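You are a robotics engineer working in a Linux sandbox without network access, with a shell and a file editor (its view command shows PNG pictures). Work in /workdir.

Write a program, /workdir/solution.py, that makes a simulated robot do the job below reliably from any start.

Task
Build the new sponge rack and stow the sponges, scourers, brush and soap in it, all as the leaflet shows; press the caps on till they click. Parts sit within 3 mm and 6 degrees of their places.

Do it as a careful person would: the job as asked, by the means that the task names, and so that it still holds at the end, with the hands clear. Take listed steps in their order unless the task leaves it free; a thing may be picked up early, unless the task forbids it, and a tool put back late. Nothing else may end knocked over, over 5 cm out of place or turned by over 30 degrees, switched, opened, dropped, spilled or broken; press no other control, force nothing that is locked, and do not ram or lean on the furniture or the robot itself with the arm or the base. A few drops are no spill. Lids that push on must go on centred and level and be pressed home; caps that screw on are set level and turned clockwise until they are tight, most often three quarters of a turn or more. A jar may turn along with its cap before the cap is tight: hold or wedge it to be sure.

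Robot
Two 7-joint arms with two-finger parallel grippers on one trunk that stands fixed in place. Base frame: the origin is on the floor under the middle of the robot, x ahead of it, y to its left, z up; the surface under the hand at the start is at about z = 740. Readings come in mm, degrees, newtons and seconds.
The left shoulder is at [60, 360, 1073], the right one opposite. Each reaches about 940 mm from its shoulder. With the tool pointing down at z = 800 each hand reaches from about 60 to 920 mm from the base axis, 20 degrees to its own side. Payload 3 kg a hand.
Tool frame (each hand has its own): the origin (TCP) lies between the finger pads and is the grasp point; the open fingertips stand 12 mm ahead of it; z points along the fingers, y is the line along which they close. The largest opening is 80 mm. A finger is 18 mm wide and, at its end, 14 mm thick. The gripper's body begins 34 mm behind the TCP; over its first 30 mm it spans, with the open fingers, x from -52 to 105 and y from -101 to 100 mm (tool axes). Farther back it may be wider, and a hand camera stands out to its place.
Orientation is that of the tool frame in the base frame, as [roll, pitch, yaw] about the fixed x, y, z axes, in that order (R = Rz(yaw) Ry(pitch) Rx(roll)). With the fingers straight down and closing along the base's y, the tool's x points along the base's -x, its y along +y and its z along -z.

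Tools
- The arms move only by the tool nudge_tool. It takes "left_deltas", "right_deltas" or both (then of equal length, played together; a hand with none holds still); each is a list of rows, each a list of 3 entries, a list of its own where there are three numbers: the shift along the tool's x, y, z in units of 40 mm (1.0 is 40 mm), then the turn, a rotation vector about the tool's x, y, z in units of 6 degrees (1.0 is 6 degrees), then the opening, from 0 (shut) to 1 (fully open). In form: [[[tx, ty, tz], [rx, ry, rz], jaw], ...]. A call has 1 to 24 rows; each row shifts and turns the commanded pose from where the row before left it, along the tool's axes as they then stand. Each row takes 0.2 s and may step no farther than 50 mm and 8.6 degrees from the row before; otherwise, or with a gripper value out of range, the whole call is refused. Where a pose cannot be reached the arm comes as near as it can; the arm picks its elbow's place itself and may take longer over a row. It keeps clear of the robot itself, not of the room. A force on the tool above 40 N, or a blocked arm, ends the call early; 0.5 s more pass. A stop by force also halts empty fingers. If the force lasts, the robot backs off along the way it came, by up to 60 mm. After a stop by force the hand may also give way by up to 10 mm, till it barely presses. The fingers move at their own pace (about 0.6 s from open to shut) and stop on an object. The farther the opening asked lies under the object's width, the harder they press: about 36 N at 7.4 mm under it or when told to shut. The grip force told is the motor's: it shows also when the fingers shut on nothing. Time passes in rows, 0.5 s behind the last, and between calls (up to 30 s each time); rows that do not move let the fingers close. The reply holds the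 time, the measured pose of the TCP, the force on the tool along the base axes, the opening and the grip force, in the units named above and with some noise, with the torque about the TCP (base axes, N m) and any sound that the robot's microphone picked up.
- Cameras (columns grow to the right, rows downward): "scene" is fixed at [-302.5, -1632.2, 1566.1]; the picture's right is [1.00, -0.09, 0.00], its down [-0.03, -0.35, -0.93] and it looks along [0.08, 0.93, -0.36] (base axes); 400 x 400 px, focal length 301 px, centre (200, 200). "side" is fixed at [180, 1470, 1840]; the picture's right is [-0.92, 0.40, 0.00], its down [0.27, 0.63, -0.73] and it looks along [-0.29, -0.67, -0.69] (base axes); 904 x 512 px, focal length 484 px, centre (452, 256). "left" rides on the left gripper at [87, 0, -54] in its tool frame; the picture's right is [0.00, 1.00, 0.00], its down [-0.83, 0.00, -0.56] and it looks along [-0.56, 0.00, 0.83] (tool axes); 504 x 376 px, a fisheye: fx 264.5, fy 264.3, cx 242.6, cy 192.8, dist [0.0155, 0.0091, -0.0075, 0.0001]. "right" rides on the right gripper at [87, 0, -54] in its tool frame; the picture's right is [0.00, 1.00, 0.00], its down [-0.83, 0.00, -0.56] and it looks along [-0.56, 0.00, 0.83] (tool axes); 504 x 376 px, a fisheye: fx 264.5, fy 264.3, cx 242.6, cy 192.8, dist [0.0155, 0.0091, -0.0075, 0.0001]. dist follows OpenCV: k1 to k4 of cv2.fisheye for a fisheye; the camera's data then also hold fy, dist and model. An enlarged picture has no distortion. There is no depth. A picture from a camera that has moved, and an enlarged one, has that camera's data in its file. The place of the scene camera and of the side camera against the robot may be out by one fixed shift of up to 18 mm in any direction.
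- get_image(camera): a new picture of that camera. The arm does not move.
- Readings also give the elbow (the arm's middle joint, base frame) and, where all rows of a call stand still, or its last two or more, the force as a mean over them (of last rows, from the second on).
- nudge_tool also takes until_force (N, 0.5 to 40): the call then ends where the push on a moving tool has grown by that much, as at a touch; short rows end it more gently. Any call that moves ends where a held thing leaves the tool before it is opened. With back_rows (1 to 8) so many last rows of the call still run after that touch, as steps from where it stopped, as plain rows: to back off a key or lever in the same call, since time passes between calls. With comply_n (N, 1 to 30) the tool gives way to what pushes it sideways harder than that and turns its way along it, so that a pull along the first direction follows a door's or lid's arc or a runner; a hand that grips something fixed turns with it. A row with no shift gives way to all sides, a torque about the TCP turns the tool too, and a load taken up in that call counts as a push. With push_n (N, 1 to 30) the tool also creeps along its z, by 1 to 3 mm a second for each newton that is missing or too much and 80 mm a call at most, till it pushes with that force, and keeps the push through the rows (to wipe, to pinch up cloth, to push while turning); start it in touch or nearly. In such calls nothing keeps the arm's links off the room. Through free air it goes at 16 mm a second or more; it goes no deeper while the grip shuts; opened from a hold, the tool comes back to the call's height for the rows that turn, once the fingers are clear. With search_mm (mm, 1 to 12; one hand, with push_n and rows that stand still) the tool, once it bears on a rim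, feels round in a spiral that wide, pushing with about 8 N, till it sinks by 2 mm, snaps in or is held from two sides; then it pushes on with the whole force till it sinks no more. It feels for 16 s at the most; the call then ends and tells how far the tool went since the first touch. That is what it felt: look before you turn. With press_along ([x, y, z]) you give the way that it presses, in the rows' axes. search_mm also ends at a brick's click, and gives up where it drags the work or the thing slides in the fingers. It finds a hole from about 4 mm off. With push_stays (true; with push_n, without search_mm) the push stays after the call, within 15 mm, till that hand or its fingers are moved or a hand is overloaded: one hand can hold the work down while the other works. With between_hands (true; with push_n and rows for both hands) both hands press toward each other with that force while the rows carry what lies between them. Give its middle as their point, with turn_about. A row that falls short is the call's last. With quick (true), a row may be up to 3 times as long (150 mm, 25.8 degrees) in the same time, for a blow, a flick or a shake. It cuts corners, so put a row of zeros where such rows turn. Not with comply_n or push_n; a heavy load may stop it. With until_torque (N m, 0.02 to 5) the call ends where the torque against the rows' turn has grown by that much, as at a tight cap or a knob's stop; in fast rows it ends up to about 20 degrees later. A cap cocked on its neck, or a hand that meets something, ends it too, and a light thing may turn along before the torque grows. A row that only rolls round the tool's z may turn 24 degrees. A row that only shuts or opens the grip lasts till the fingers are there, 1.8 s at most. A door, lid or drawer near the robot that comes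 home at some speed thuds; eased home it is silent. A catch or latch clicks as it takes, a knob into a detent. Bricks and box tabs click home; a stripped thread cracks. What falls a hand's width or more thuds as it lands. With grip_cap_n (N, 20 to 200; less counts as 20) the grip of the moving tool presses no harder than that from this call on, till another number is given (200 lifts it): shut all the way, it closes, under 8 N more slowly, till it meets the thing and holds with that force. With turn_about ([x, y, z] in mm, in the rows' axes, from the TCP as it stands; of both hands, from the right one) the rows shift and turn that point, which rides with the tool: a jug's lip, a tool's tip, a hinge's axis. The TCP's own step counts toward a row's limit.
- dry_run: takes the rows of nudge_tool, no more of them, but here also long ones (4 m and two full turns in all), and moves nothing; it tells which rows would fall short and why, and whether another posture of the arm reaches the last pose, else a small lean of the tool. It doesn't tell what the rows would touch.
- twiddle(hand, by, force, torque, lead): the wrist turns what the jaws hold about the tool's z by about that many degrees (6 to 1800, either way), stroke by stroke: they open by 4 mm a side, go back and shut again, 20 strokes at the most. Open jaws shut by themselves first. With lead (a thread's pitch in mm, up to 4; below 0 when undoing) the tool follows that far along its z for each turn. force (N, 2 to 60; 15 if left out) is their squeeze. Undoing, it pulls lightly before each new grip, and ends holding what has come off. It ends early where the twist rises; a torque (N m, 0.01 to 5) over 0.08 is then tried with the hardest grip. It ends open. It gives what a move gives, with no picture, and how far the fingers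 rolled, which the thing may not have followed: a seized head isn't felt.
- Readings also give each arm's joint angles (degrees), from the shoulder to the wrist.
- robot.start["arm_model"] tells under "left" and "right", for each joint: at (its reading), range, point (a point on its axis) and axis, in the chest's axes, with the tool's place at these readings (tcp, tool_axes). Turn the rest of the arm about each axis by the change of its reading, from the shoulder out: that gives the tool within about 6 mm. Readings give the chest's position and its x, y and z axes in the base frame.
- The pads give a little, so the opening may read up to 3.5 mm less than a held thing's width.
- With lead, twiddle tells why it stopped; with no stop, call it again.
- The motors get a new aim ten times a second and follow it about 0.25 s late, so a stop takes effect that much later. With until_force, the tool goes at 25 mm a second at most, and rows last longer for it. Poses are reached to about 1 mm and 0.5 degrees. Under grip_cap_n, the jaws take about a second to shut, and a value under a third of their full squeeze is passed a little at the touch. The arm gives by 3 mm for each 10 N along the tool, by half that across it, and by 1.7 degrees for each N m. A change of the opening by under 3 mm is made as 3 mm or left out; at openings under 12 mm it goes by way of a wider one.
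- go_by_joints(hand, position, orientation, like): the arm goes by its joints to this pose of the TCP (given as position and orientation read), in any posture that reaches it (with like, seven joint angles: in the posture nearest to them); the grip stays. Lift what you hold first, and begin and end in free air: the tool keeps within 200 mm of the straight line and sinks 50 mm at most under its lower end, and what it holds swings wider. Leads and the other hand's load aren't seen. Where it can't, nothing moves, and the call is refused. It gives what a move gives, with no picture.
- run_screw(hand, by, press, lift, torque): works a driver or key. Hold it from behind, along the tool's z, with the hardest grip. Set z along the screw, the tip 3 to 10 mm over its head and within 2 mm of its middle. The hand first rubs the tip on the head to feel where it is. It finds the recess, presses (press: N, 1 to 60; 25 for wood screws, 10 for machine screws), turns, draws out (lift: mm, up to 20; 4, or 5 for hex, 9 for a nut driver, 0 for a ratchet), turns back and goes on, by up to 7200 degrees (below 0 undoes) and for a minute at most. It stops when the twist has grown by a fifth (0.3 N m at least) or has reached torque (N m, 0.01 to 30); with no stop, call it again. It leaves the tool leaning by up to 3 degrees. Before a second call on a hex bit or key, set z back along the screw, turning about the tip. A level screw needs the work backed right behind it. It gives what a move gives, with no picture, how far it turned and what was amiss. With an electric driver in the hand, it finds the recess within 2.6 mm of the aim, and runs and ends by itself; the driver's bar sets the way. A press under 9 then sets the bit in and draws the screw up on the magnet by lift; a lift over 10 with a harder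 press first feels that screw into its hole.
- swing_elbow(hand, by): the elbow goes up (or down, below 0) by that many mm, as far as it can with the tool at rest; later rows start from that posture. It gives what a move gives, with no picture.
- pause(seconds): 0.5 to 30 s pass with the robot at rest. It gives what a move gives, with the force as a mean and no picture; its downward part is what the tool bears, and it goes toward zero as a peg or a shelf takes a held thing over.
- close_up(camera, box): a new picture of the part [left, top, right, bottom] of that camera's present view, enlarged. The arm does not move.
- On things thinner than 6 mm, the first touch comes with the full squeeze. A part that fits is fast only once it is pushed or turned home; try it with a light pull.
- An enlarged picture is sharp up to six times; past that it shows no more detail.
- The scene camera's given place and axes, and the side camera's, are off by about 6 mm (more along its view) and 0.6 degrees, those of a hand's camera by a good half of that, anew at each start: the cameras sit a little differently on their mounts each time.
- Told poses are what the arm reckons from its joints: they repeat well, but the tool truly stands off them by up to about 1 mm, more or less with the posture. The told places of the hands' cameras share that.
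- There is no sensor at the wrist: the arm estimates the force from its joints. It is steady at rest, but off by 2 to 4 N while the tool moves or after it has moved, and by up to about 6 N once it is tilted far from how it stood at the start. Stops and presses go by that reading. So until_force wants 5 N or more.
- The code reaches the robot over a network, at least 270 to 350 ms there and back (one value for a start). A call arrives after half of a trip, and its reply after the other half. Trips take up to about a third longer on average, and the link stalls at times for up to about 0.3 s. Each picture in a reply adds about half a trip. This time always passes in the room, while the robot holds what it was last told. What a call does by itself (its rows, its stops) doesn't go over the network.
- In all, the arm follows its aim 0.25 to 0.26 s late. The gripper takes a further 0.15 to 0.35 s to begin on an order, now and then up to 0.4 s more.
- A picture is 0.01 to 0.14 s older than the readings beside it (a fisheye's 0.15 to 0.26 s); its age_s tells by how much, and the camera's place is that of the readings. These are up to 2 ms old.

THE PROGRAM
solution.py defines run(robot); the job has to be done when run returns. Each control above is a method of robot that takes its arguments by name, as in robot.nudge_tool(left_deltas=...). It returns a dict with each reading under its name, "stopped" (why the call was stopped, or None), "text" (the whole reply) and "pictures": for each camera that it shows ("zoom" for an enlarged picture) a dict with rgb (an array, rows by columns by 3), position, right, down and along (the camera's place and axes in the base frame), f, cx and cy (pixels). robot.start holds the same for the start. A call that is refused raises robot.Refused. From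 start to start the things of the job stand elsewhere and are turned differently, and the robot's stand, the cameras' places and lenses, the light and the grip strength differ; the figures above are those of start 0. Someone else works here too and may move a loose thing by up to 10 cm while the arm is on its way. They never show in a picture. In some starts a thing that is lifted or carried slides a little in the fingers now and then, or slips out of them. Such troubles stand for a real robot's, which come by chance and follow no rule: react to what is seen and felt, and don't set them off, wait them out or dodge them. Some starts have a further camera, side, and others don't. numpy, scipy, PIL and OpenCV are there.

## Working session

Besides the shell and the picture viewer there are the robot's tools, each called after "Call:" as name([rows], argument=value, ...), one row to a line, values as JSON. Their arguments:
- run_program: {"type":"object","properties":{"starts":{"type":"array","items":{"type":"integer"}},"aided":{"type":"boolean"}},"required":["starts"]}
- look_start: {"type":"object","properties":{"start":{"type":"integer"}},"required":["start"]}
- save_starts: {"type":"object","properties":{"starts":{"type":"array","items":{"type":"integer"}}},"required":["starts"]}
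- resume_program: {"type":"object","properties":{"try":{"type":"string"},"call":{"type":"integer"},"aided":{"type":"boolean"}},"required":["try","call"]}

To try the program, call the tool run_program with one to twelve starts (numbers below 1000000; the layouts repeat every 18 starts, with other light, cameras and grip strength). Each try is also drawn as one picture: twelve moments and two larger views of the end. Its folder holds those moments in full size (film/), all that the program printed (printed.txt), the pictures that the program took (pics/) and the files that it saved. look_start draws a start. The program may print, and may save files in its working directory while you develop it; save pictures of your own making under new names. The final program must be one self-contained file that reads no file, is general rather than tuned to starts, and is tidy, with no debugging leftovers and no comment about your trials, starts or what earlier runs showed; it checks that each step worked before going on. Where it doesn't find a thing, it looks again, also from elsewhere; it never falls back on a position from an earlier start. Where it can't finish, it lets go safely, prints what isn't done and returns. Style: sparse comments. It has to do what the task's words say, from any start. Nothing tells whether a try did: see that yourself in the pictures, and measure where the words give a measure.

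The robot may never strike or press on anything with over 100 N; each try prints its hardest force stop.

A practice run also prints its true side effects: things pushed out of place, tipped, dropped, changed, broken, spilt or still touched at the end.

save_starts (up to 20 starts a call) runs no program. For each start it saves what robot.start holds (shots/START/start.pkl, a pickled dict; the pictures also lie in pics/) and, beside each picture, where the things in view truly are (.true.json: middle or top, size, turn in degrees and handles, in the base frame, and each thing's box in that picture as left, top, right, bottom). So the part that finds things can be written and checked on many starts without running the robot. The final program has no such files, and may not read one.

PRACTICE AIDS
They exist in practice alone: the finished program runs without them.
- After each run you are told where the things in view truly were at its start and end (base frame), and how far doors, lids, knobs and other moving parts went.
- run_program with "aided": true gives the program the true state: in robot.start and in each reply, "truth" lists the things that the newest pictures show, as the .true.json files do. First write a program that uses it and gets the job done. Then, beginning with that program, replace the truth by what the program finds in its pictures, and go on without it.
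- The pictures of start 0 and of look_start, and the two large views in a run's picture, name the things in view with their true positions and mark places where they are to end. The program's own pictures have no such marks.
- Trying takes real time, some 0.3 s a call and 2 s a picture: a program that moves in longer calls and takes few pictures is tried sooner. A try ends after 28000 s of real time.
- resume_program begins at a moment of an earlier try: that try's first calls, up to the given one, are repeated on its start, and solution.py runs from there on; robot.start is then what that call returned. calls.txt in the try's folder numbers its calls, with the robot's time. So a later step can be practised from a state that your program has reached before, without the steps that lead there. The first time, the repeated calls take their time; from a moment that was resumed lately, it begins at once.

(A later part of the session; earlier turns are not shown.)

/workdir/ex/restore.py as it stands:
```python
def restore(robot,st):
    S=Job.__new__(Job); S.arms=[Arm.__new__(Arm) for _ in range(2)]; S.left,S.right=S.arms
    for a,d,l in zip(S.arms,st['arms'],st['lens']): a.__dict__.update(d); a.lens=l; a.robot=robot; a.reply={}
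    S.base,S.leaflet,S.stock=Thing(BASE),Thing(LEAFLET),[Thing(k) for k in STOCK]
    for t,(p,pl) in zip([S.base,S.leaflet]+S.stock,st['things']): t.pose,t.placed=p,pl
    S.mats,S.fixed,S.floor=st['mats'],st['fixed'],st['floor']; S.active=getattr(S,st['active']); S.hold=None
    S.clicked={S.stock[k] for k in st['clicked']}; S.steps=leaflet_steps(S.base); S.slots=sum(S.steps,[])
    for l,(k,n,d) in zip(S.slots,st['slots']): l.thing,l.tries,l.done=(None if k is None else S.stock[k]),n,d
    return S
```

```bash
cd /workdir && ls && wc -l src/*.py && cat lg.sh sh.py res.py build.py
```

```text
M0L.npy
base_x.py
build.py
dev.py
ex
lg.sh
mont.py
pics
rect.py
res.py
runs
sh.py
shots
solution.py
src
src_old
start0
sub.py
t1.py
t2.py
t3.py
t4.py
t5.py
t6.py
t7.py
t8.py
tr.py
v
  107 src/a_geom.py
  380 src/b_vision.py
  165 src/c_parts.py
  241 src/d_arm.py
  315 src/e_scene.py
  183 src/f_job.py
  223 src/g_job.py
    8 src/h_run.py
 1622 total
#!/bin/bash
# lg.sh RUN [pattern]
f=$(ls -d /workdir/runs/$1 | tail -1)/log.txt
sed -E 's/^\[([0-9]*) [0-9]*s\] */\1 /; s/np\.float64//g; s/, /,/g; s/\.0([],])/\1/g' $f | grep -E "${2:-.}" | cut -c1-${3:-170}
import sys,glob
from PIL import Image
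d=sorted(glob.glob(f'/workdir/runs/{sys.argv[1]}*'))[-1] if not sys.argv[1].startswith('runs') else sys.argv[1]
ims=[]
for n in sys.argv[2:]:
    i=Image.open(f'{d}/f{int(n):03d}.jpg'); ims+=[i.crop((x,0,x+504,504)) for x in range(0,i.width,504)]
c=min(4,len(ims)); k=1 if len(ims)<=4 else .75; s=int(504*k)
M=Image.new('RGB',(s*c,s*((len(ims)+c-1)//c)))
for n,i in enumerate(ims): M.paste(i.resize((s,s)),(s*(n%c),s*(n//c)))
M.save('/workdir/v/a.png')
import sys,base64,zlib,subprocess
b=base64.b64encode(zlib.compress(open(f'runs/{sys.argv[1]}/state{sys.argv[2]}.pkl','rb').read()))
open('ex/tmp.py','w').write(open('ex/restore.py').read()+f'''
import base64,zlib
def run(robot):
    st=pickle.loads(zlib.decompress(base64.b64decode({b!r}))); CLOCK[0]=st['clock']
    S=restore(Spy(robot),st)
    try: finish(S)
    except Exception as e: log('FAILED',traceback.format_exc())
''')
subprocess.run(['python','build.py','ex/log.py','ex/tmp.py'])
import glob,sys
src=''.join(open(f).read() for f in sorted(glob.glob('/workdir/src/[a-y]_*.py')))
src+=''.join(open(f).read() for f in (sys.argv[1:] or ['/workdir/src/z_run.py']))
open('/workdir/solution.py','w').write(src); compile(src,'s','exec')
```

```bash
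cd /workdir && cat src/f_job.py
```

```text
# ---------------------------------------------------------------- planning

LIFT, HOVER = 45.0, 35.0


@dataclass(eq=False)
class Slot:
    """A place in the rack: by a point on the part that bears it, or between two such parts."""
    kind: Kind
    parents: list
    x: float
    height: float           # of its underside above the table
    depth: float = 0.0      # how far it slides into or onto its parents
    thing: Thing = None
    tries: int = 0
    done: bool = False

    @property
    def goal(self):
        if not self.parents:
            return self.thing.pose
        first = self.parents[0]
        points = [apply(p.thing.pose, (0, 0, 0 if p.kind.period else p.kind.high[2])) for p in self.parents]
        yaw = heading(first.goal[:3, 0])
        if len(points) > 1 or first.kind.period:
            yaw += wrap(heading(points[1] - points[0] if len(points) > 1 else first.thing.pose[:3, 0]) - yaw, 180)
        return flat(*np.mean(points, 0)[:2], TABLE + self.height, yaw) @ shift(self.x)


def leaflet_steps(base):
    """The leaflet's steps in order; x runs to the right as seen from the rack's teal front."""
    base = Slot(BASE, [], 0, 0, thing=base)
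    pan = Slot(PAN, [base], 0, 7)
    short = [Slot(SHORT_POST, [base], x, 7, 20) for x in (-PITCH, PITCH)]
    lower = Slot(SPONGE_BASKET, short, 0, 31, 32)
    sponges = [Slot(kind, [lower], x, height) for kind, x, height in
               ((YELLOW, -58, 34), (RED, 58, 34), (GREEN, -58, 62), (BLUE, 58, 58))]
    tall = [Slot(TALL_POST, [post], 0, 61, 18) for post in short]
    upper = Slot(BRUSH_BASKET, tall, 0, 129, 24)
    caps = [Slot(CAP, [post], 0, 159, 10) for post in tall]
    rest = [Slot(kind, [upper], x, 132) for kind, x in ((SCOURER, 87), (SCOURER, 29), (BRUSH, -29), (SOAP, -87))]
    return [[pan], short, [lower], sponges[:2], sponges[2:], tall, [upper], caps, rest]


@dataclass
class Way:
    """Which hand takes a thing, how, and where it is put down."""
    arm: Arm
    grip: np.ndarray
    width: float
    opening: float
    goal: np.ndarray = None
    depth: float = 0.0
    final: bool = False


def alike(kind, pose):
    """All poses in which the thing sits as it does in this one."""
    return [pose @ turn(Z, yaw) for yaw in range(0, 360, kind.period or 15)]


def miss(kind, pose, goal):
    """How far (mm along x, y, z and degrees) a thing is from its goal."""
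    turned = min(gap(pose, same)[1] for same in alike(kind, goal)) if kind.period else angle(pose[:3, 2], goal[:3, 2])
    return apply(pose, kind.middle) - apply(goal, kind.middle), turned


def backed(tool, distance):
    """The tool drawn back as nearly upward as it can without its fingers moving sideways."""
    return shift(*distance * unit(Z - tool[:3, 1] * tool[2, 1])) @ tool


def grips(kind, pose):
    """Ways to take the thing where it lies, as (cost, tool in its frame, width)."""
    lying = 35 < tilt(pose) < 145
    across = heading(np.cross(pose[2, :3], Z)) + 90 if 1 < tilt(pose) < 179 else 0
    for rank, (point, way, width) in enumerate(kind.holds):
        yaws = (way, way + 180) if way is not None else across + np.arange(0, 360, 180 if lying else 15)
        leans = range(-180, 180, 15) if kind.rolls else range(-45, 46, 15) if way is None else (0, -10, 10, -20, 20)
        for yaw, lean, back in itertools.product(yaws, leans, (0, 3, 5.5) if kind.rolls and lying else (0, 2.5) if kind is CAP else (0,)):
            grip = tool_down(point, yaw, lean) @ shift(z=-3 - back)
            tool = pose @ grip
            slant = angle(tool[:3, 2], -Z)
            if slant < 50 and abs(tool[2, 1]) < 0.5:
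                yield 4 * rank + 0.4 * slant + 0.6 * abs(lean) + 2 * back + 60 * abs(tool[2, 1]), grip, width


class Planner:
    """Finds a hand, a grip and a route that bring a thing from one pose to another."""

    def __init__(self, scene, thing):
        self.scene, self.kind = scene, thing.kind
        self.space = scene.space(thing)
        self.itself = Space([thing.kind.cloud], floor=-1e9)
        self.memory = {}

    def room(self, tool, opening):
        """The clearance of the tool at a thing and on its way there; the hand's counts less than the fingers'."""
        key = tool.round(1).tobytes(), opening
        if key not in self.memory:
            least = self.space.FAR
            for pose in tool, backed(tool, 12), backed(tool, 30):
                if least > 0:
                    least = min(least, self.space.clearance(pose, finger_boxes(opening)), self.space.clearance(pose, HAND) - 3)
            self.memory[key] = least
        return self.memory[key]

    def posture(self, arm, tool):
        key = tool.round(1).tobytes(), arm.side
        if key not in self.memory:
            joints = arm.posture(tool)
            self.memory[key] = joints if joints is not None and self.space.spares(arm, joints) else None
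        return self.memory[key]

    def picks(self, pose):
        found = []
        for cost, grip, width in grips(self.kind, pose):
            if self.itself.clearance(grip, np.append(HAND, finger_boxes(width + 7), 0)) < 1:
                continue
            rooms = [(self.room(pose @ grip, width + spare), spare) for spare in (8, 13, 20)]
            room, spare = max(rooms, key=lambda option: min(option[0], option[1] / 2))
            if room > 0.8:
                found.append((cost + 5 * max(0, 6 - min(room, spare / 2)), grip, width, min(width + spare, OPEN)))
        return found

    def way(self, pose, goals, depth=0.0, favourite=None):
        options = []
        for (cost, grip, width, opening), arm in itertools.product(self.picks(pose), self.scene.arms):
            tool = pose @ grip
            span = norm((tool[:3, 3] - arm.shoulder)[:2])
            twist = abs(wrap(heading(tool[:3, 1]) - 90 - heading(tool[:3, 3] - arm.shoulder)))
            cost += twist / 10 + max(0, span - 650) / 10 + 30 * (arm is not favourite)
            options.append((cost, Way(arm, grip, width, opening, depth=depth)))
        best = None
        for cost, way in sorted(options, key=lambda option: option[0]):
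            if best and cost >= best[0]:
                break
            arm, tool = way.arm, pose @ way.grip
            if self.posture(arm, tool) is None:
                continue
            ends = [(gap(tool, goal @ way.grip)[1] / 10 + 6 * max(0, 4 - self.room(goal @ way.grip, way.width + 6)), goal)
                    for goal in goals if self.room(goal @ way.grip, way.width + 6) > 0.3]
            for extra, goal in sorted(ends, key=lambda end: end[0]):
                if best and cost + extra >= best[0]:
                    break
                if self.posture(arm, goal @ way.grip) is not None and self.carries(way, tool, goal @ way.grip):
                    way.goal, best = goal, (cost + extra, way)
                    break

    def carries(self, way, start, end):
        arm, lifted, above = way.arm, raised(start, LIFT), raised(end, way.depth + HOVER)
        joints = self.space.trace(arm, self.posture(arm, start), between(start, lifted, 30))
        route = joints is not None and self.space.route(arm, lifted, joints, above, way.width, (self.kind, way.grip))
        return bool(route) and self.space.trace(arm, route[1], between(above, end, 30)) is not None

    def spots(self, near):
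        """Roomy places on the mats, handy ones first."""
        reach = norm(self.kind.hull[:, :2]).max() + 4
        spots = np.vstack([np.zeros((0, 3))] + [apply(pose, box(*(np.arange(reach - h, h - reach, 10) for h in half), (0,)).reshape(-1, 3))
                                                for pose, half in self.scene.mats])
        points = self.space.points
        room = cKDTree(points[(points[:, 2] > MAT + 2), :2]).query(spots[:, :2])[0] - reach
        chosen = []
        for k in np.argsort(norm(spots - near) / 5 - np.minimum(room, 90)):
            if room[k] > 8 and all(norm(spots[k] - other) > 60 for other in chosen):
                chosen.append(spots[k])
        return chosen[:6]

    def detour(self, pose, goals, depth, favourite):
        """A way to a place on a mat from where the thing can be taken better."""
        kind, upturned = self.kind, tilt(pose) > 135
        for spot in self.spots((pose[:3, 3] + goals[0][:3, 3]) / 2):
            rests = [flat(*spot, yaw) for yaw in ((0, 90, 45, 135) if kind.period else (0,))]
            if kind.rolls:
                rests += [flat(*spot, yaw) @ kind.lies(0, True)[0] for yaw in range(0, 360, 45)]
            for rest in rests:
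                same = alike(kind, rest)
                way = self.way(pose, same, 0, favourite)
                if way and (upturned or self.way(way.goal, goals, depth, favourite)):
                    return way
```

```bash
cd /workdir && cat src/g_job.py src/h_run.py
```

```text
# ---------------------------------------------------------------- the job

@dataclass
class Hold:
    """A thing in a hand: where it came from, and what the gripper read on taking it."""
    thing: Thing
    way: Way
    origin: np.ndarray
    width: float
    squeeze: float


class Job(Scene):
    def __init__(self, robot):
        super().__init__(robot)
        self.steps = leaflet_steps(self.base)
        self.slots = sum(self.steps, [])
        self.hold = None
        self.clicked = set()

    def plan(self, things, slot, favourite):
        """One of the things and a way for it: to the slot if possible, else to a place on the way."""
        goals = alike(slot.kind, slot.goal)
        planners = [Planner(self, thing) for thing in things]
        for method in Planner.way, Planner.detour:
            for thing, planner in zip(things, planners):
                way = method(planner, thing.pose, goals, slot.depth, favourite)
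                if way:
                    way.final = method is Planner.way
                    return thing, way
        raise Trouble(f'no hand can bring the {slot.kind.name} to its place')

    def confirm(self, thing, views, reach):
        pose, share = self.refine(thing, views, reach)
        if share < thing.kind.good * 0.6:
            raise Trouble(f'the {thing.kind.name} is no longer where it was')
        thing.pose = pose

    def pick(self, thing, way, views):
        arm, kind = way.arm, thing.kind
        above = np.clip(34 - apply(inverse(way.grip), kind.hull)[:, 2].min(), LIFT, 70)
        self.use(arm)
        self.travel(arm, backed(thing.pose @ way.grip, above))
        arm.grip(way.opening)
        view = arm.look(thing.outline())
        self.confirm(thing, [view], 2.0)
        self.confirm(thing, views + [view], 3.0)
        tool = thing.pose @ way.grip
        arm.go(backed(tool, above))
        if not arm.feel(tool, stride=4) and gap(arm.pose, tool)[0] > 2:
            raise Trouble(f'the fingers met something above the {kind.name}')
        pose, share = fit(kind.shape, thing.pose, [arm.look(thing.outline())], shift(*thing.centre),
                          [1.5, 1.5, 0.3, 0, 0, 1], 5, max(kind.rough, 0.8), 0.2)
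        off = apply(inverse(arm.pose) @ pose @ way.grip, 3 * Z) - 3 * Z
        if share < kind.good * 0.4 or norm(off) > 4:
            raise Trouble(f'the {kind.name} is not between the fingers')
        arm.grip(max(way.width - 12, 0), 20 if kind.soft else 200)
        if not max(way.width - (14 if kind.soft else 4), 1) < arm.width < way.width + 3 or arm.squeeze < 1:
            raise Trouble(f'the fingers have no proper hold of the {kind.name}')
        way.grip = way.grip @ shift(-off[0], 0, -off[2])
        self.hold, thing.placed = Hold(thing, way, arm.pose @ inverse(way.grip), arm.width, arm.squeeze), False
        arm.go(raised(arm.aim, LIFT), stride=8)

    def holding(self):
        arm = self.hold.way.arm
        return arm.width > 0.5 * self.hold.width and arm.squeeze > 0.25 * self.hold.squeeze

    def check_grip(self):
        """Looks how the thing hangs in the hand: it may have slid or swung in the fingers."""
        thing, way = self.hold.thing, self.hold.way
        arm, kind = way.arm, thing.kind
        if not self.holding():
            raise Trouble(f'the {kind.name} has slipped out')
        thing.pose = arm.pose @ inverse(way.grip)
        view = arm.look(thing.outline(), 20)
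        shape = kind.shape.squeezed(way.grip[:3, 1], arm.width / way.width) if kind.soft else kind.shape
        centre = arm.pose @ swing(Z, unit(arm.pose[2, :3] * [1, 0, 1]))
        swung, found = kind.turn_for(5), []
        for x, z, lean in {(0, 0, 0), *itertools.product((0, -4, 4), (0, -4, -8, -12), (0, -swung, swung))}:
            guess = about(centre, shift(x, 0, z) @ turn(Y, lean)) @ thing.pose
            pose, share = fit(shape, guess, [view], centre, [1.5, 0.3, 3, 0.5, swung / 2, 0.5], 3.5, max(kind.rough, 0.6), 0.15)
            far, twisted = gap(inverse(thing.pose) @ arm.pose, inverse(pose) @ arm.pose)
            found.append((share * (1 - 0.015 * (far + twisted / max(swung, 1) * 5)) + 0.03 * (x == z == lean), pose))
        share, pose = max(found, key=lambda option: option[0])
        if share < 0.15:
            raise Trouble(f'the {kind.name} does not hang in the hand as it should')
        thing.pose, way.grip = pose, inverse(pose) @ arm.pose

    def place(self, thing, way):
        arm, kind, depth = way.arm, thing.kind, way.depth
        space = self.space(thing)
        self.check_grip()
        self.travel(arm, raised(way.goal @ way.grip, depth + HOVER), space, (kind, way.grip))
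        arm.heard = ''
        for aside in [np.zeros(3), *ring(1.3, 0, 4)[:4]][:5 if depth else 2]:
            self.check_grip()
            tool = shift(*aside) @ way.goal @ way.grip
            if space.room(tool, way.width + 6) < -2:
                raise Trouble(f'the {kind.name} has slid too far in the fingers')
            arm.go(raised(tool, depth + HOVER - 5))
            if arm.feel(raised(tool, depth + 6), stride=4):
                lag = arm.aim @ inverse(arm.pose)
                arm.feel(lag @ raised(tool, -2 if depth else -0.5), stride=2.5)
            if (arm.pose - tool)[2, 3] < 4.5 or not self.holding():
                thing.pose = arm.pose @ inverse(way.grip)
                return self.release(arm, way.width + 6)
            arm.go(raised(tool, depth + HOVER), stride=8)
        raise Trouble(f'the {kind.name} does not go down into its place')

    def release(self, arm, opening):
        arm.grip(opening)
        self.hold = None
        arm.feel(backed(arm.aim, 20), 10, 5)
        arm.go(backed(arm.aim, 45))
        arm.grip(OPEN)

    def press(self, cap):
        """Presses a cap home with the shut fingertips, until it clicks."""
        top = apply(cap.pose, (0, 0, CAP.high[2] + 12))
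        space = self.space(cap)
        tools = [(arm, tool_down(top, yaw)) for arm in (self.active, self.other(self.active)) for yaw in range(-180, 180, 15)]
        tools.sort(key=lambda option: gap(option[0].aim, option[1])[1] + 500 * (option[0] is not self.active))
        arm, tool = next(((arm, tool) for arm, tool in tools if space.room(tool, 0) > 8
                          and space.route(arm, arm.aim, arm.joints, raised(tool, 30), OPEN)
                          and arm.posture(raised(tool, -25)) is not None), (None, None))
        if not arm:
            raise Trouble('no hand can press the cap')
        self.use(arm)
        self.travel(arm, raised(tool, 30))
        arm.grip(0)
        arm.heard = ''
        arm.go(raised(tool, 6), stride=8)
        for force in 18, 28, 35:
            arm.feel(raised(tool, -28), force, 1.5)
            arm.go(raised(tool, 6), stride=8)
            if clicks(arm.heard):
                self.clicked.add(cap)
                break
        arm.go(raised(tool, 45))
        arm.grip(OPEN)

    def recover(self):
        """After a mishap: brings back what the hand holds, or finds what fell, and gets the hand clear."""
        hold, arm = self.hold, self.active
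        if hold and self.holding():
            tool = hold.origin @ hold.way.grip
            self.travel(arm, raised(tool, LIFT), self.space(hold.thing), (hold.thing.kind, hold.way.grip))
            arm.feel(tool, stride=3)
            hold.thing.pose = arm.pose @ inverse(hold.way.grip)
            return self.release(arm, hold.way.opening)
        if hold:
            self.hold, hold.thing.pose = None, arm.pose @ inverse(hold.way.grip)
            self.doubt()
        if self.space().room(arm.aim, OPEN) < 10:
            if arm.squeeze > 1 and arm.width > 1:
                arm.grip(arm.width + 8)
            arm.go(backed(arm.aim, 45), stride=8)
        if arm.jaw < OPEN:
            arm.grip(OPEN)
        if hold:
            self.search(hold.thing)

    def doubt(self):
        """Has the things looked at again that lie on top in the rack."""
        placed = [slot for slot in self.slots if slot.done]
        for slot in placed:
            above = [other.thing for other in placed if other.height > slot.height]
            spots = [slot.thing.centre * [1, 1, 0] + thing.centre * Z for thing in above]
            slot.done = any(thing.holds(spot) or slot.thing.holds(thing.centre * [1, 1, 0] + slot.thing.centre * Z)
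                            for thing, spot in zip(above, spots))

    def sits(self, slot, slack=1.0):
        off, turned = miss(slot.kind, slot.thing.pose, slot.goal)
        return norm(off[:2]) < 3 * slack and abs(off[2]) < 4 * slack and turned < 6 * slack

    def advance(self, slot):
        """Takes a step nearer to having the slot filled, or finds that it is."""
        if slot.thing and slot.thing.placed:
            self.locate(slot.thing, self.active)
            if self.sits(slot, (0.7, 0.7, 0.9, 1.0, 2.5)[min(slot.tries, 4)]) or slot.thing in self.clicked:
                slot.thing.placed = True
                if slot.kind is CAP and slot.thing not in self.clicked:
                    self.press(slot.thing)
                slot.done = True
                return
        slot.tries += 1
        things = [slot.thing] if slot.thing else [t for t in self.stock if t.kind is slot.kind and all(s.thing is not t for s in self.slots)]
        for thing in things:
            if thing.pose is None:
                self.search(thing)
        things.sort(key=lambda t: t.centre[1] * np.sign(self.base.centre[1] - slot.goal[1, 3]) * (-1) ** (slot.tries // 3))
        thing, way = self.plan(things, slot, self.active)
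        for parent in slot.parents:
            self.locate(parent.thing, way.arm)
        views = self.locate(thing, way.arm)
        _, way = self.plan([thing], slot, way.arm)
        self.pick(thing, way, views)
        slot.thing = thing
        self.place(thing, way)
        thing.placed = way.final
        if way.final and clicks(way.arm.heard):
            self.clicked.add(thing)

    def work(self):
        """Goes through the leaflet's steps; a slot that gives trouble waits for the others of its step."""
        mishaps = dict.fromkeys(self.slots, 0)
        while not all(slot.done for slot in self.slots):
            step = next(step for step in self.steps if not all(slot.done for slot in step))
            slot = min((slot for slot in step if not slot.done), key=lambda slot: (not slot.thing, mishaps[slot]))
            if slot.tries + mishaps[slot] > 16:
                raise Trouble(f'the {slot.kind.name} will not go into its place')
            try:
                self.recover()
                self.advance(slot)
            except Trouble as trouble:
                print(f'{trouble}; trying again')
                mishaps[slot] += 1


def clicks(sounds):
    return 'snap' in sounds or 'click' in sounds


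def finish(job):
    job.work()
    job.doubt()
    job.work()
    for arm in job.arms:
        job.park(arm)
```

```bash
cd /workdir && cat src/a_geom.py src/c_parts.py
```

```text
import copy
import itertools
from dataclasses import dataclass, field

import cv2
import numpy as np
from scipy import ndimage
from scipy.spatial import ConvexHull, cKDTree
from scipy.spatial.transform import Rotation

X, Y, Z = np.eye(3)
TABLE = 740.0
MAT = 750.0


class Trouble(Exception):
    """A step did not work out; it may be tried again."""


# ---------------------------------------------------------------- poses (4 x 4, mm, degrees)

def frame(axes=None, at=(0, 0, 0)):
    pose = np.eye(4)
    if axes is not None:
        pose[:3, :3] = axes
    pose[:3, 3] = at
    return pose


def shift(x=0.0, y=0.0, z=0.0):
    return frame(at=(x, y, z))


def turn(axis, degrees=1.0):
    return frame(cv2.Rodrigues(np.radians(np.multiply(axis, degrees, dtype=float)))[0])


def flat(x, y, z, yaw=0.0):
    return shift(x, y, z) @ turn(Z, yaw)


def inverse(pose):
    return frame(pose[:3, :3].T, -pose[:3, :3].T @ pose[:3, 3])


def apply(pose, points):
    return np.asarray(points, float) @ pose[:3, :3].T + pose[:3, 3]


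def norm(v):
    return np.linalg.norm(v, axis=-1)


def unit(v):
    return v / np.maximum(norm(v), 1e-9)[..., None]


def rotvec(axes):
    return Rotation.from_matrix(axes[:3, :3]).as_rotvec(degrees=True)


def gap(a, b):
    """Distance and angle between two poses."""
    return norm(a[:3, 3] - b[:3, 3]), norm(rotvec(a[:3, :3] @ b[:3, :3].T))


def angle(a, b):
    return np.degrees(np.arccos(np.clip(unit(a) @ unit(b), -1, 1)))


def heading(v):
    return np.degrees(np.arctan2(v[1], v[0]))


def wrap(degrees, period=360):
    return (degrees + period / 2) % period - period / 2


def swing(a, b):
    """The least turn that takes direction a to b."""
    axis = np.cross(a, b)
    return turn(unit(axis) if norm(axis) > 1e-6 else unit(np.cross(a, [0.6, 0.8, 0.1])), angle(a, b))


def varied(pose, v):
    """The pose shifted by v[:3] and turned by v[3:], along its own axes."""
    return pose @ shift(*v[:3]) @ turn(v[3:])


def about(centre, change):
    """The change, made in the frame centre."""
    return centre @ change @ inverse(centre)


def tilt(pose):
    return angle(pose[:3, 2], Z)


def raised(pose, height):
    return shift(z=height) @ pose


def tool_down(at, yaw=0.0, lean=0.0):
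    """Fingers down, the camera looking along yaw; lean swings the fingers that way."""
    return flat(*at, yaw) @ turn(Y, 180 - lean)


# ---------------------------------------------------------------- the parts (origin: middle of the underside)

def ring(radius, z, n=48):
    t = np.linspace(0, 2 * np.pi, n + 1)
    return np.column_stack([radius * np.cos(t), radius * np.sin(t), np.full(n + 1, float(z))])


def lathe(*profile):
    return np.vstack([ring(r, z) for r, z in profile])


def oblong(a, b, corner, z):
    """A closed line round a rectangle of half sides a and b."""
    arcs = ring(corner, z, 24)
    sides = ((1, 1), (-1, 1), (-1, -1), (1, -1))
    line = np.vstack([arcs[6 * k:6 * k + 7] + [i * (a - corner), j * (b - corner), 0] for k, (i, j) in enumerate(sides)])
    return np.vstack([line, line[:1]])


def box(xs, ys, zs):
    return np.array(list(itertools.product(xs, ys, zs)), float)


@dataclass(eq=False)
class Kind:
    name: str
    shape: Shape
    period: int = 180           # degrees of turn after which it looks the same; 0 if it is round
    holds: tuple = ()           # (point between the pads, the hand's heading or None for any, width)
    soft: bool = False          # it gives in the grip
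    rolls: bool = False         # it may lie on its side
    falls: bool = False         # after a fall it may lie on its side
    ball: bool = False          # its outline does not tell how it is turned
    airy: bool = False          # one can see through it
    good: float = 0.3           # the share of its edges that agree where it truly is
    rough: float = 0.5          # how well its outline is known
    sketch: Shape = None        # as much of its shape as it takes to search for it

    def __post_init__(self):
        self.low, self.high = self.shape.points.min(0), self.shape.points.max(0)
        self.middle = np.array([0, 0, self.high[2] / 2])
        self.size = norm(self.shape.points - self.middle).max()
        self.cloud = self.shape.cloud(max(4, self.size / 35))
        self.sketch = self.sketch or self.shape
        self.hull = self.shape.points[ConvexHull(self.shape.points).vertices]

    def turn_for(self, distance):
        """The turn, in degrees, that moves its outline about that far."""
        return 0 if self.ball else min(np.degrees(distance / self.size), 20)

    def lies(self, level, fallen=False):
        """The ways it can rest at that level, upright or on its side."""
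        step = min(np.degrees(8 / self.size), 30)
        if not fallen:
            return [flat(0, 0, level, yaw) for yaw in np.arange(0, self.period or 1, 30 if self.rolls else step)]
        on_side = shift(z=self.high[1]) @ turn(X, 90) @ shift(*-self.middle)
        return [flat(0, 0, level, yaw) @ on_side for yaw in np.arange(0, 180 if self.period == 180 else 360, step)]

    def doubts(self, pose):
        """Turns about its middle that a rough look may have missed."""
        axis = pose[:3, 2]
        if self is SOAP:
            return [turn(axis, degrees) for degrees in range(20, 360, 20)]
        if self is CAP:
            return [swing(axis, way) for way in box(*[(-1, 0, 1)] * 3) if way.any()]
        if self.rolls:
            return [turn(way, degrees) for way in (X, Y) for degrees in (-20, 20)]
        return []


def base_shape():
    def rib(x, y, a, b):
        return np.vstack([oblong(a, b, 0.8, 7), oblong(a, b, 0.8, 12.2), oblong(a - 0.7, b - 0.7, 0.3, 13)]) + [x, y, 0]

    shape = Shape().rim(oblong(150, 55, 0.3, 7), Z).body(box((-40, 40), (-55, -49.5), (7, 13.7)), 'teal')
    shape.body(rib(114, 0, 1.7, 30), 'dark').body(rib(-114, 0, 1.7, 30), 'dark')
    for i in (1, -1):
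        shape.body(rib(i * 80, 45.8, 20, 1.7), 'dark').body(rib(i * 80, -45.8, 20, 1.7), 'dark')
        shape.body(lathe((12.5, 7), (12.5, 27)) + i * PITCH * X, None)
        for radius, z in (12.5, 27), (10.3, 27), (8.5, 25.2):
            shape.rim(ring(radius, z) + i * PITCH * X, Z)
    return shape


def leaflet_shape(height, rows):
    lean = shift(z=6.5) @ turn(X, 60)
    shape = Shape().rim(apply(lean, [(-210, height, 0), (-210, 0, 0), (210, 0, 0), (210, height, 0)]))
    for x in np.linspace(-201, 201, 5):
        shape.wire(*apply(lean, [(x, 3, 0), (x, 3 + 88.3 * rows, 0)]), 0.6, 'dark')
    for y in 3 + 88.3 * np.arange(rows + 1):
        shape.wire(*apply(lean, [(-201, y, 0), (201, y, 0)]), 0.6, 'dark')
    board = apply(lean, box((-211, 211), (0, 300), (-6, 0)))
    return shape.add('wire', board, None).add('wire', box((-211, 211), (0, 190), (0, 4)), None)


def pan_shape():
    shape = Shape().rim(oblong(110.4, 42.2, 8.6, 16), Z).rim(oblong(108.4, 40.2, 6.6, 16), Z)
    return shape.rim(oblong(109.5, 41.3, 8, 8), cue=None).rim(oblong(108.5, 40.2, 7, 0), cue=None)


def post_shape(shoulder, top):
    shape = Shape().body(lathe((7.3, 0), (8, 0.7), (8, shoulder - 0.5), (7.5, shoulder)))
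    return shape.body(lathe((5, shoulder), (5, top - 1.5), (3.5, top))).rim(ring(3.5, top), Z)


def basket(name, dividers):
    shape = Shape()
    for i in (1, -1):
        shape.body(lathe((9.5, 16), (9.5, 30)) + i * PITCH * X).rim(ring(5.5, 30) + i * PITCH * X, Z)
    for z, i in itertools.product((28.5, 16.5, 1.6), (1, -1)):
        shape.wire((-112, i * 46.1, z), (112, i * 46.1, z), 1.35).wire((i * 116, -42, z), (i * 116, 42, z), 1.35)
    for x, z in itertools.product(dividers, (16.5, 28.5)):
        shape.wire((x, -43, z), (x, 43, z), 1.2)
    sketch = Shape().body(box((-116, 116), (-46, 46), (2, 28)), 'mesh')
    return Kind(f'{name} basket', shape, 180, [((0, 0, 22.5), 90, 2.4)], airy=True, good=0.4, sketch=sketch)


def sponge(colour, height):
    layers = (41.6, 24.8, 0), (43.6, 26.8, 2), (43.6, 26.8, height - 8), (42.8, 25.9, height)
    shape = Shape().body(np.vstack([oblong(a, b, 5, z) for a, b, z in layers]), colour)
    holds = [((x, 0, height - 6), 0, 53) for x in (0, -10, 10)]
    return Kind(f'{colour} sponge', shape, 180, holds, soft=True, falls=True, good=0.55, rough=0.9)


def cap_shape():
    shape = Shape().body(lathe((10.1, 0), (10.6, 0.5), (10.6, 16.8), (9.9, 18.8), (8.1, 19.7)), 'teal')
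    return shape.rim(ring(5, 0), -Z)


def soap_shape():
    shape = Shape().body(lathe((19, 0), (21.1, 2), (21.1, 62), (19, 67), (12.7, 74.7)))
    shape.body(lathe((10.7, 74.7), (10.7, 84.1)), 'teal').body(lathe((8.5, 94.5), (8.5, 99.8), (6.5, 102.8)), 'teal')
    return shape.body(Shape().wire((0, -5, 98.4), (0, -19.5, 97.4), 2.7).points, 'teal')


def brush_shape():
    shape = Shape().body(lathe((21, 22.3), (21, 28.2), (18, 31)), 'wood')
    shape.body(lathe((11.5, 31), (13, 52), (9, 56)), 'wood').rim(ring(9, 56), Z)
    return shape.body(lathe((20, 0), (18, 22)), None)


def scourer_shape():
    t = np.radians(np.arange(-90, 91, 15))
    return Shape().body(lathe(*zip(7 + 15.4 * np.cos(t), 17 + 17 * np.sin(t))), 'grain')


PITCH = 134.0
BASE = Kind('base', base_shape(), 360, sketch=base_shape().only(slice(4)))
LEAFLET = Kind('leaflet', leaflet_shape(298, 3), 360, rough=1.5, sketch=leaflet_shape(95, 1).only(slice(-2)))
PAN = Kind('drip pan', pan_shape(), 180,
           [((x, y, z), 0, 2) for z in (14, 17) for x in (0, -22, 22, -44, 44) for y in (41, -41)],
           good=0.5, sketch=Shape().rim(oblong(110.4, 42.2, 8.6, 16), cue='light'))
SHORT_POST = Kind('short post', post_shape(40, 72), 0, [((0, 0, 39), None, 16)], rolls=True, good=0.5)
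TALL_POST = Kind('tall post', post_shape(84, 108), 0, [((0, 0, 76), None, 16)], rolls=True, good=0.5)
SPONGE_BASKET, BRUSH_BASKET = basket('sponge', [0]), basket('brush', [0, -58, 58])
YELLOW, GREEN, RED, BLUE = sponge('yellow', 28), sponge('green', 28), sponge('red', 24), sponge('blue', 22)
CAP = Kind('cap', cap_shape(), 0, [((0, 0, 11), None, 21)], rolls=True, good=0.4, rough=0.35)
SOAP = Kind('soap', soap_shape(), 360, [((0, 0, 85), None, 21), ((0, 0, 50), None, 42)], rolls=True,
            sketch=soap_shape().only(slice(1, None)))
BRUSH = Kind('brush', brush_shape(), 0, [((0, 0, 45), None, 25)], rolls=True)
SCOURER = Kind('scourer', scourer_shape(), 0, [((0, 0, 20), None, 44)], soft=True, ball=True, good=0.5, rough=1.5)
STOCK = [SPONGE_BASKET, BRUSH_BASKET, YELLOW, GREEN, RED, BLUE, BRUSH, SOAP, CAP, CAP, SCOURER, SCOURER,
         PAN, TALL_POST, TALL_POST, SHORT_POST, SHORT_POST]
```

```bash
cd /workdir && cat src/d_arm.py
```

```text
# ---------------------------------------------------------------- the arms

OPEN = 80.0
CAMERA = frame(np.column_stack([Y, [-0.8276, 0, -0.5613], [-0.5613, 0, 0.8276]]), (87, 0, -54))
PICTURE = np.array([504, 376])
HAND = np.array([((-25, 25), (-103, 103), (-112, -34)), ((-53, -24), (-19, 19), (-84, -43)),
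                 ((25, 80), (-12, 12), (-98, -66)), ((74, 100), (-23, 23), (-84, -46)),
                 ((100, 115), (-23, 23), (-78, -52)), ((-47, 47), (-47, 47), (-280, -107)),
                 ((-20, 20), (-103, 103), (-160, -107))], float)


def finger_boxes(opening):
    parts = ((9, 0, 14, -6, 9), (7, 0, 13, 9, 12), (10, 8, 20, -15, -6), (11, 12, 26, -36, -15))
    return np.array([((-x, x), sorted((s * (opening / 2 + y0), s * (opening / 2 + y1))), (z0, z1))
                     for s in (1, -1) for x, y0, y1, z0, z1 in parts])


def pads_shape(opening):
    line = np.array([(9.3, 1, 8.85), (9.3, 9.8, 8.85), (9.3, 9.8, -5.9), (9.3, 8.4, -5.9), (-9.3, 8.4, -5.9), (-9.3, 1, -5.9)])
    line[:, 1] += opening / 2
    return Shape().rim(line[::-1], cue='dark').rim(line * [1, -1, 1], cue='dark')


class Arm:
    def __init__(self, robot, side):
        self.robot, self.side = robot, side
        self.sign = 1 if side == 'left' else -1
        model = robot.start['arm_model'][side]
        chest = frame(np.transpose(robot.start['chest axes']), robot.start['chest position'])
        self.zero, self.limits = np.array(model['at']), np.array(model['range'])
        self.pivots = apply(chest, model['point'])
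        self.axes = np.array(model['axis']) @ chest[:3, :3].T
        self.tcp = chest @ frame(np.transpose(model['tool_axes']), model['tcp'])
        self.shoulder = self.pivots[0]
        self.lens = robot.start['pictures'][side]
        self.mount = np.eye(4)
        self.heard = ''
        self.read(robot.start)
        self.aim = self.pose.copy()
        self.jaw = self.width

    def read(self, reply):
        position, angles, force, width, joints = (
            reply[f'{self.side}_{name}'] for name in ('position', 'orientation', 'force', 'width', 'joint angles'))
        self.pose = frame(Rotation.from_euler('xyz', angles, degrees=True).as_matrix(), position)
        self.force, self.width, self.joints, self.reply = np.array(force), width, np.array(joints), reply
        self.squeeze = reply[f'{self.side}_grasp_force']
        self.heard += str(reply.get('heard', ''))

    def chain(self, joints):
        """The tool's pose, and each joint's pivot and axis."""
        turns = Rotation.from_rotvec(self.axes * (joints - self.zero)[:, None], degrees=True).as_matrix()
        axes, at, pivots, spins = np.eye(3), np.zeros(3), np.empty((7, 3)), np.empty((7, 3))
        for k, step in enumerate(turns):
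            pivots[k], spins[k] = axes @ self.pivots[k] + at, axes @ self.axes[k]
            axes = axes @ step
            at = pivots[k] - axes @ self.pivots[k]
        return frame(axes, at) @ self.tcp, pivots, spins

    def reach(self, goal, joints, rounds=8):
        """Joint angles for the goal, found from these on, or None."""
        low, high = self.limits[:, 0] + 5, self.limits[:, 1] - 5
        low[3] += 18
        for k in range(rounds):
            pose, pivots, axes = self.chain(joints)
            error = np.append((goal[:3, 3] - pose[:3, 3]) / 300, np.radians(rotvec(goal[:3, :3] @ pose[:3, :3].T)))
            if k and norm(error) < 0.004:
                return joints
            jacobian = np.vstack([np.cross(axes, pose[:3, 3] - pivots).T / 300, axes.T])
            pseudo = jacobian.T @ np.linalg.inv(jacobian @ jacobian.T + 1e-4 * np.eye(6))
            ease = (self.zero - joints) * [1, 1, 1, 1, 1, 1, 0] * (0.1 if k < rounds / 4 else 0)
            step = np.degrees(pseudo @ error) + ease - pseudo @ jacobian @ ease
            joints = np.clip(joints + step / max(1, abs(step).max() / 20), low, high)
        return None

    def posture(self, goal):
        """Joint angles for the goal, wherever the arm comes from, or None."""
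        if norm(apply(goal, -210 * Z) - self.shoulder) > 800:
            return None
        bearing = heading(goal[:3, 3] - self.shoulder)
        swung = wrap(bearing - heading(self.tcp[:3, 3] - self.shoulder))
        roll = wrap(heading(goal[:3, 1]) - heading(self.tcp[:3, 1]) - swung)
        seed = self.zero + [swung * np.sign(self.axes[0, 2]), 0, 0, 0, 0, 0, roll * np.sign(self.axes[6, 2])]
        return self.reach(goal, seed, 20)

    def balls(self, joints):
        """Centres and radii of balls that hold the wrist and the forearm."""
        _, pivots, axes = self.chain(joints)
        wrist, elbow = pivots[5], pivots[3]
        centres = [wrist + axes[5] * k for k in (-55, 0, 55)] + [wrist + (elbow - wrist) * k for k in (0.3, 0.6, 1)]
        return np.array(centres), np.array([66, 72, 66, 85, 75, 75])

    def send(self, poses, **options):
        """Plays the poses as rows; tells whether all of them ran."""
        for k in range(0, len(poses), 24):
            rows = []
            for pose in poses[k:k + 24]:
                step = inverse(self.aim) @ pose
                rows.append([(step[:3, 3] / 40).tolist(), (rotvec(step) / 6).tolist(), self.jaw / OPEN])
                self.aim = pose
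            self.read(self.robot.nudge_tool(**{f'{self.side}_deltas': rows}, **options))
            if self.reply['stopped']:
                self.aim = self.pose.copy()
                return False
        return True

    def follow(self, poses, stride=30.0, **options):
        rows = [row for a, b in zip([self.aim] + poses, poses) for row in between(a, b, stride)]
        return self.send(rows, **options)

    def go(self, *poses, stride=30.0):
        """Moves through free air and makes sure of getting there."""
        poses = list(poses)
        for _ in range(3):
            if not self.follow(poses, stride):
                raise Trouble(f'the {self.side} arm was stopped: {self.reply["stopped"]}')
            far, twisted = gap(self.pose, self.aim)
            if far < 2 and twisted < 1:
                return
            self.aim, poses = self.pose.copy(), poses[-1:]
        if far > 4 or twisted > 2:
            raise Trouble(f'the {self.side} arm fell short')

    def feel(self, goal, force=7.0, stride=3.0):
        """Moves slowly to the goal; tells whether it got there without a touch."""
        return self.follow([goal], stride, until_force=force)

    def grip(self, opening, force=200):
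        self.jaw = float(np.clip(opening, 0, OPEN))
        if not self.send([self.aim] * 3, grip_cap_n=force):
            self.send([self.aim] * 2)

    def zoom(self, low, high, distance=400.0):
        reply = self.robot.close_up(camera=self.side, box=[int(n) for n in (*low, *high)])
        return View(reply['pictures']['zoom'], self.mount, distance)

    def look(self, points, margin=8.0, hide_fingers=True, sharp=False):
        """An enlarged picture of the place where the points are."""
        local = apply(inverse(self.pose @ CAMERA @ self.mount), points)
        sideways = norm(local[:, :2]) + 1e-9
        off = np.arctan2(sideways, local[:, 2])
        bent = off * (1 + np.polyval([*self.lens['dist'][::-1], 0], off ** 2))
        pixels = local[:, :2] * (bent / sideways * self.lens['f'])[:, None] + [self.lens['cx'], self.lens['cy']]
        pad = margin * self.lens['f'] / norm(local).min()
        low, high = pixels.min(0) - pad, pixels.max(0) + pad
        grow = np.maximum(70 - (high - low), 0) / 2
        low, high = (np.clip(corner, 8, PICTURE - 8).round() for corner in (low - grow, high + grow))
        if (high - low).min() < 30:
            raise Trouble(f'the {self.side} camera does not face its mark')
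        view = self.zoom(low, high, max(local[:, 2].mean(), 60))
        if sharp:
            size = (high - low) * 0.53
            corners = box(*np.transpose([low, high - size]), (0,))[:, :2]
            view.sharpen([self.zoom(corner, corner + size) for corner in corners])
        if hide_fingers:
            boxes = np.append(finger_boxes(self.width), [((-25, 25), (-70, 70), (-50, -34))], 0) + [-0.7, 0.7]
            for sides in boxes:
                view.hide(apply(view.told @ inverse(CAMERA), box(*sides)))
        return view


def between(a, b, stride, twist=7.0):
    far, twisted = gap(a, b)
    count = int(max(1, np.ceil(far / stride - 0.01), np.ceil(twisted / twist - 0.01)))
    spin = rotvec(inverse(a) @ b)
    return [frame((a @ turn(spin * t))[:3, :3], a[:3, 3] + (b - a)[:3, 3] * t) for t in np.arange(1, count + 1) / count]


def sweep(a, b, pivot, long_way):
    """Poses from a to b on an arc round the pivot, turning about the vertical the short or the long way."""
    _, _, z, w = Rotation.from_matrix(b[:3, :3] @ a[:3, :3].T).as_quat()
    yaw = wrap(2 * np.degrees(np.arctan2(z, w)))
    yaw -= long_way * np.copysign(360, yaw)
    lean = rotvec(inverse(a) @ turn(Z, -yaw) @ b)
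    ends = [np.array([norm((p[:3, 3] - pivot)[:2]), heading(p[:3, 3] - pivot), p[2, 3]]) for p in (a, b)]
    count = int(max(1, np.ceil(gap(a, b)[0] / 27), np.ceil(np.hypot(yaw, norm(lean)) / 6.8)))
    poses = []
    for t in np.arange(1, count + 1) / count:
        radius, bearing, height = ends[0] + (ends[1] - ends[0]) * t
        at = apply(flat(*pivot[:2], height, bearing), radius * X)
        poses.append(frame((turn(Z, yaw * t) @ a @ turn(lean * t))[:3, :3], at))
    return poses


class Space:
    """What is in the arms' way, as a cloud of points above a floor."""

    FAR = 25.0

    def __init__(self, clouds=(), floor=TABLE):
        self.points, self.floor = np.vstack([np.zeros((0, 3)), *clouds]), floor
        self.tree = cKDTree(self.points)

    def clearance(self, pose, boxes):
        """How far the boxes, given in that frame, stay from everything."""
        middles, halves = boxes.mean(2), np.diff(boxes)[..., 0] / 2
        centres = apply(pose, middles)
        least = min(self.FAR, (centres[:, 2] - halves @ abs(pose[2, :3])).min() - self.floor)
        for middle, half, near in zip(middles, halves, self.tree.query_ball_point(centres, norm(halves) + self.FAR)):
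            if near:
                least = min(least, (abs((self.points[near] - pose[:3, 3]) @ pose[:3, :3] - middle) - half).max(1).min())
        return least

    def room(self, tool, opening, load=None):
        """The least clearance of the fingers, the hand and its load, a (kind, grip)."""
        least = self.clearance(tool, np.append(finger_boxes(opening), HAND, 0))
        if load:
            kind, grip = load
            least = min(least, self.clearance(tool @ inverse(grip), np.column_stack([kind.low, kind.high])[None]))
        return least

    def spares(self, arm, joints):
        centres, radii = arm.balls(joints)
        return (centres[:, 2] - radii > TABLE + 20).all() and (self.tree.query(centres, distance_upper_bound=99)[0] > radii + 8).all()

    def trace(self, arm, joints, poses):
        """The joint angles after following the poses, or None if the arm can't."""
        for pose in poses:
            joints = arm.reach(pose, joints)
            if joints is None or not self.spares(arm, joints):
                return None
        return joints

    def route(self, arm, start, joints, goal, opening, load=None):
        """A clear way from start to goal, up, across and down. Gives its poses and the last joint angles."""
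        first, last = (min(14, self.room(pose, opening, load)) - 1 for pose in (start, goal))
        for long_way in False, True:
            for height in min(start[2, 3], goal[2, 3]) + np.array([0, 35, 70, 110, 160, 220, 290]):
                a, b = (raised(p, max(height - p[2, 3], 0)) for p in (start, goal))
                legs = between(start, a, 30), sweep(a, b, arm.shoulder, long_way), between(b, goal, 30)
                if any(self.room(p, opening, load) < needed for leg, needed in zip(legs, (first, 13, last)) for p in leg):
                    continue
                poses = sum(legs, [])
                end = self.trace(arm, joints, poses)
                if end is not None:
                    return poses, end
                if Space().trace(arm, joints, poses) is None:
                    break
        return None
```

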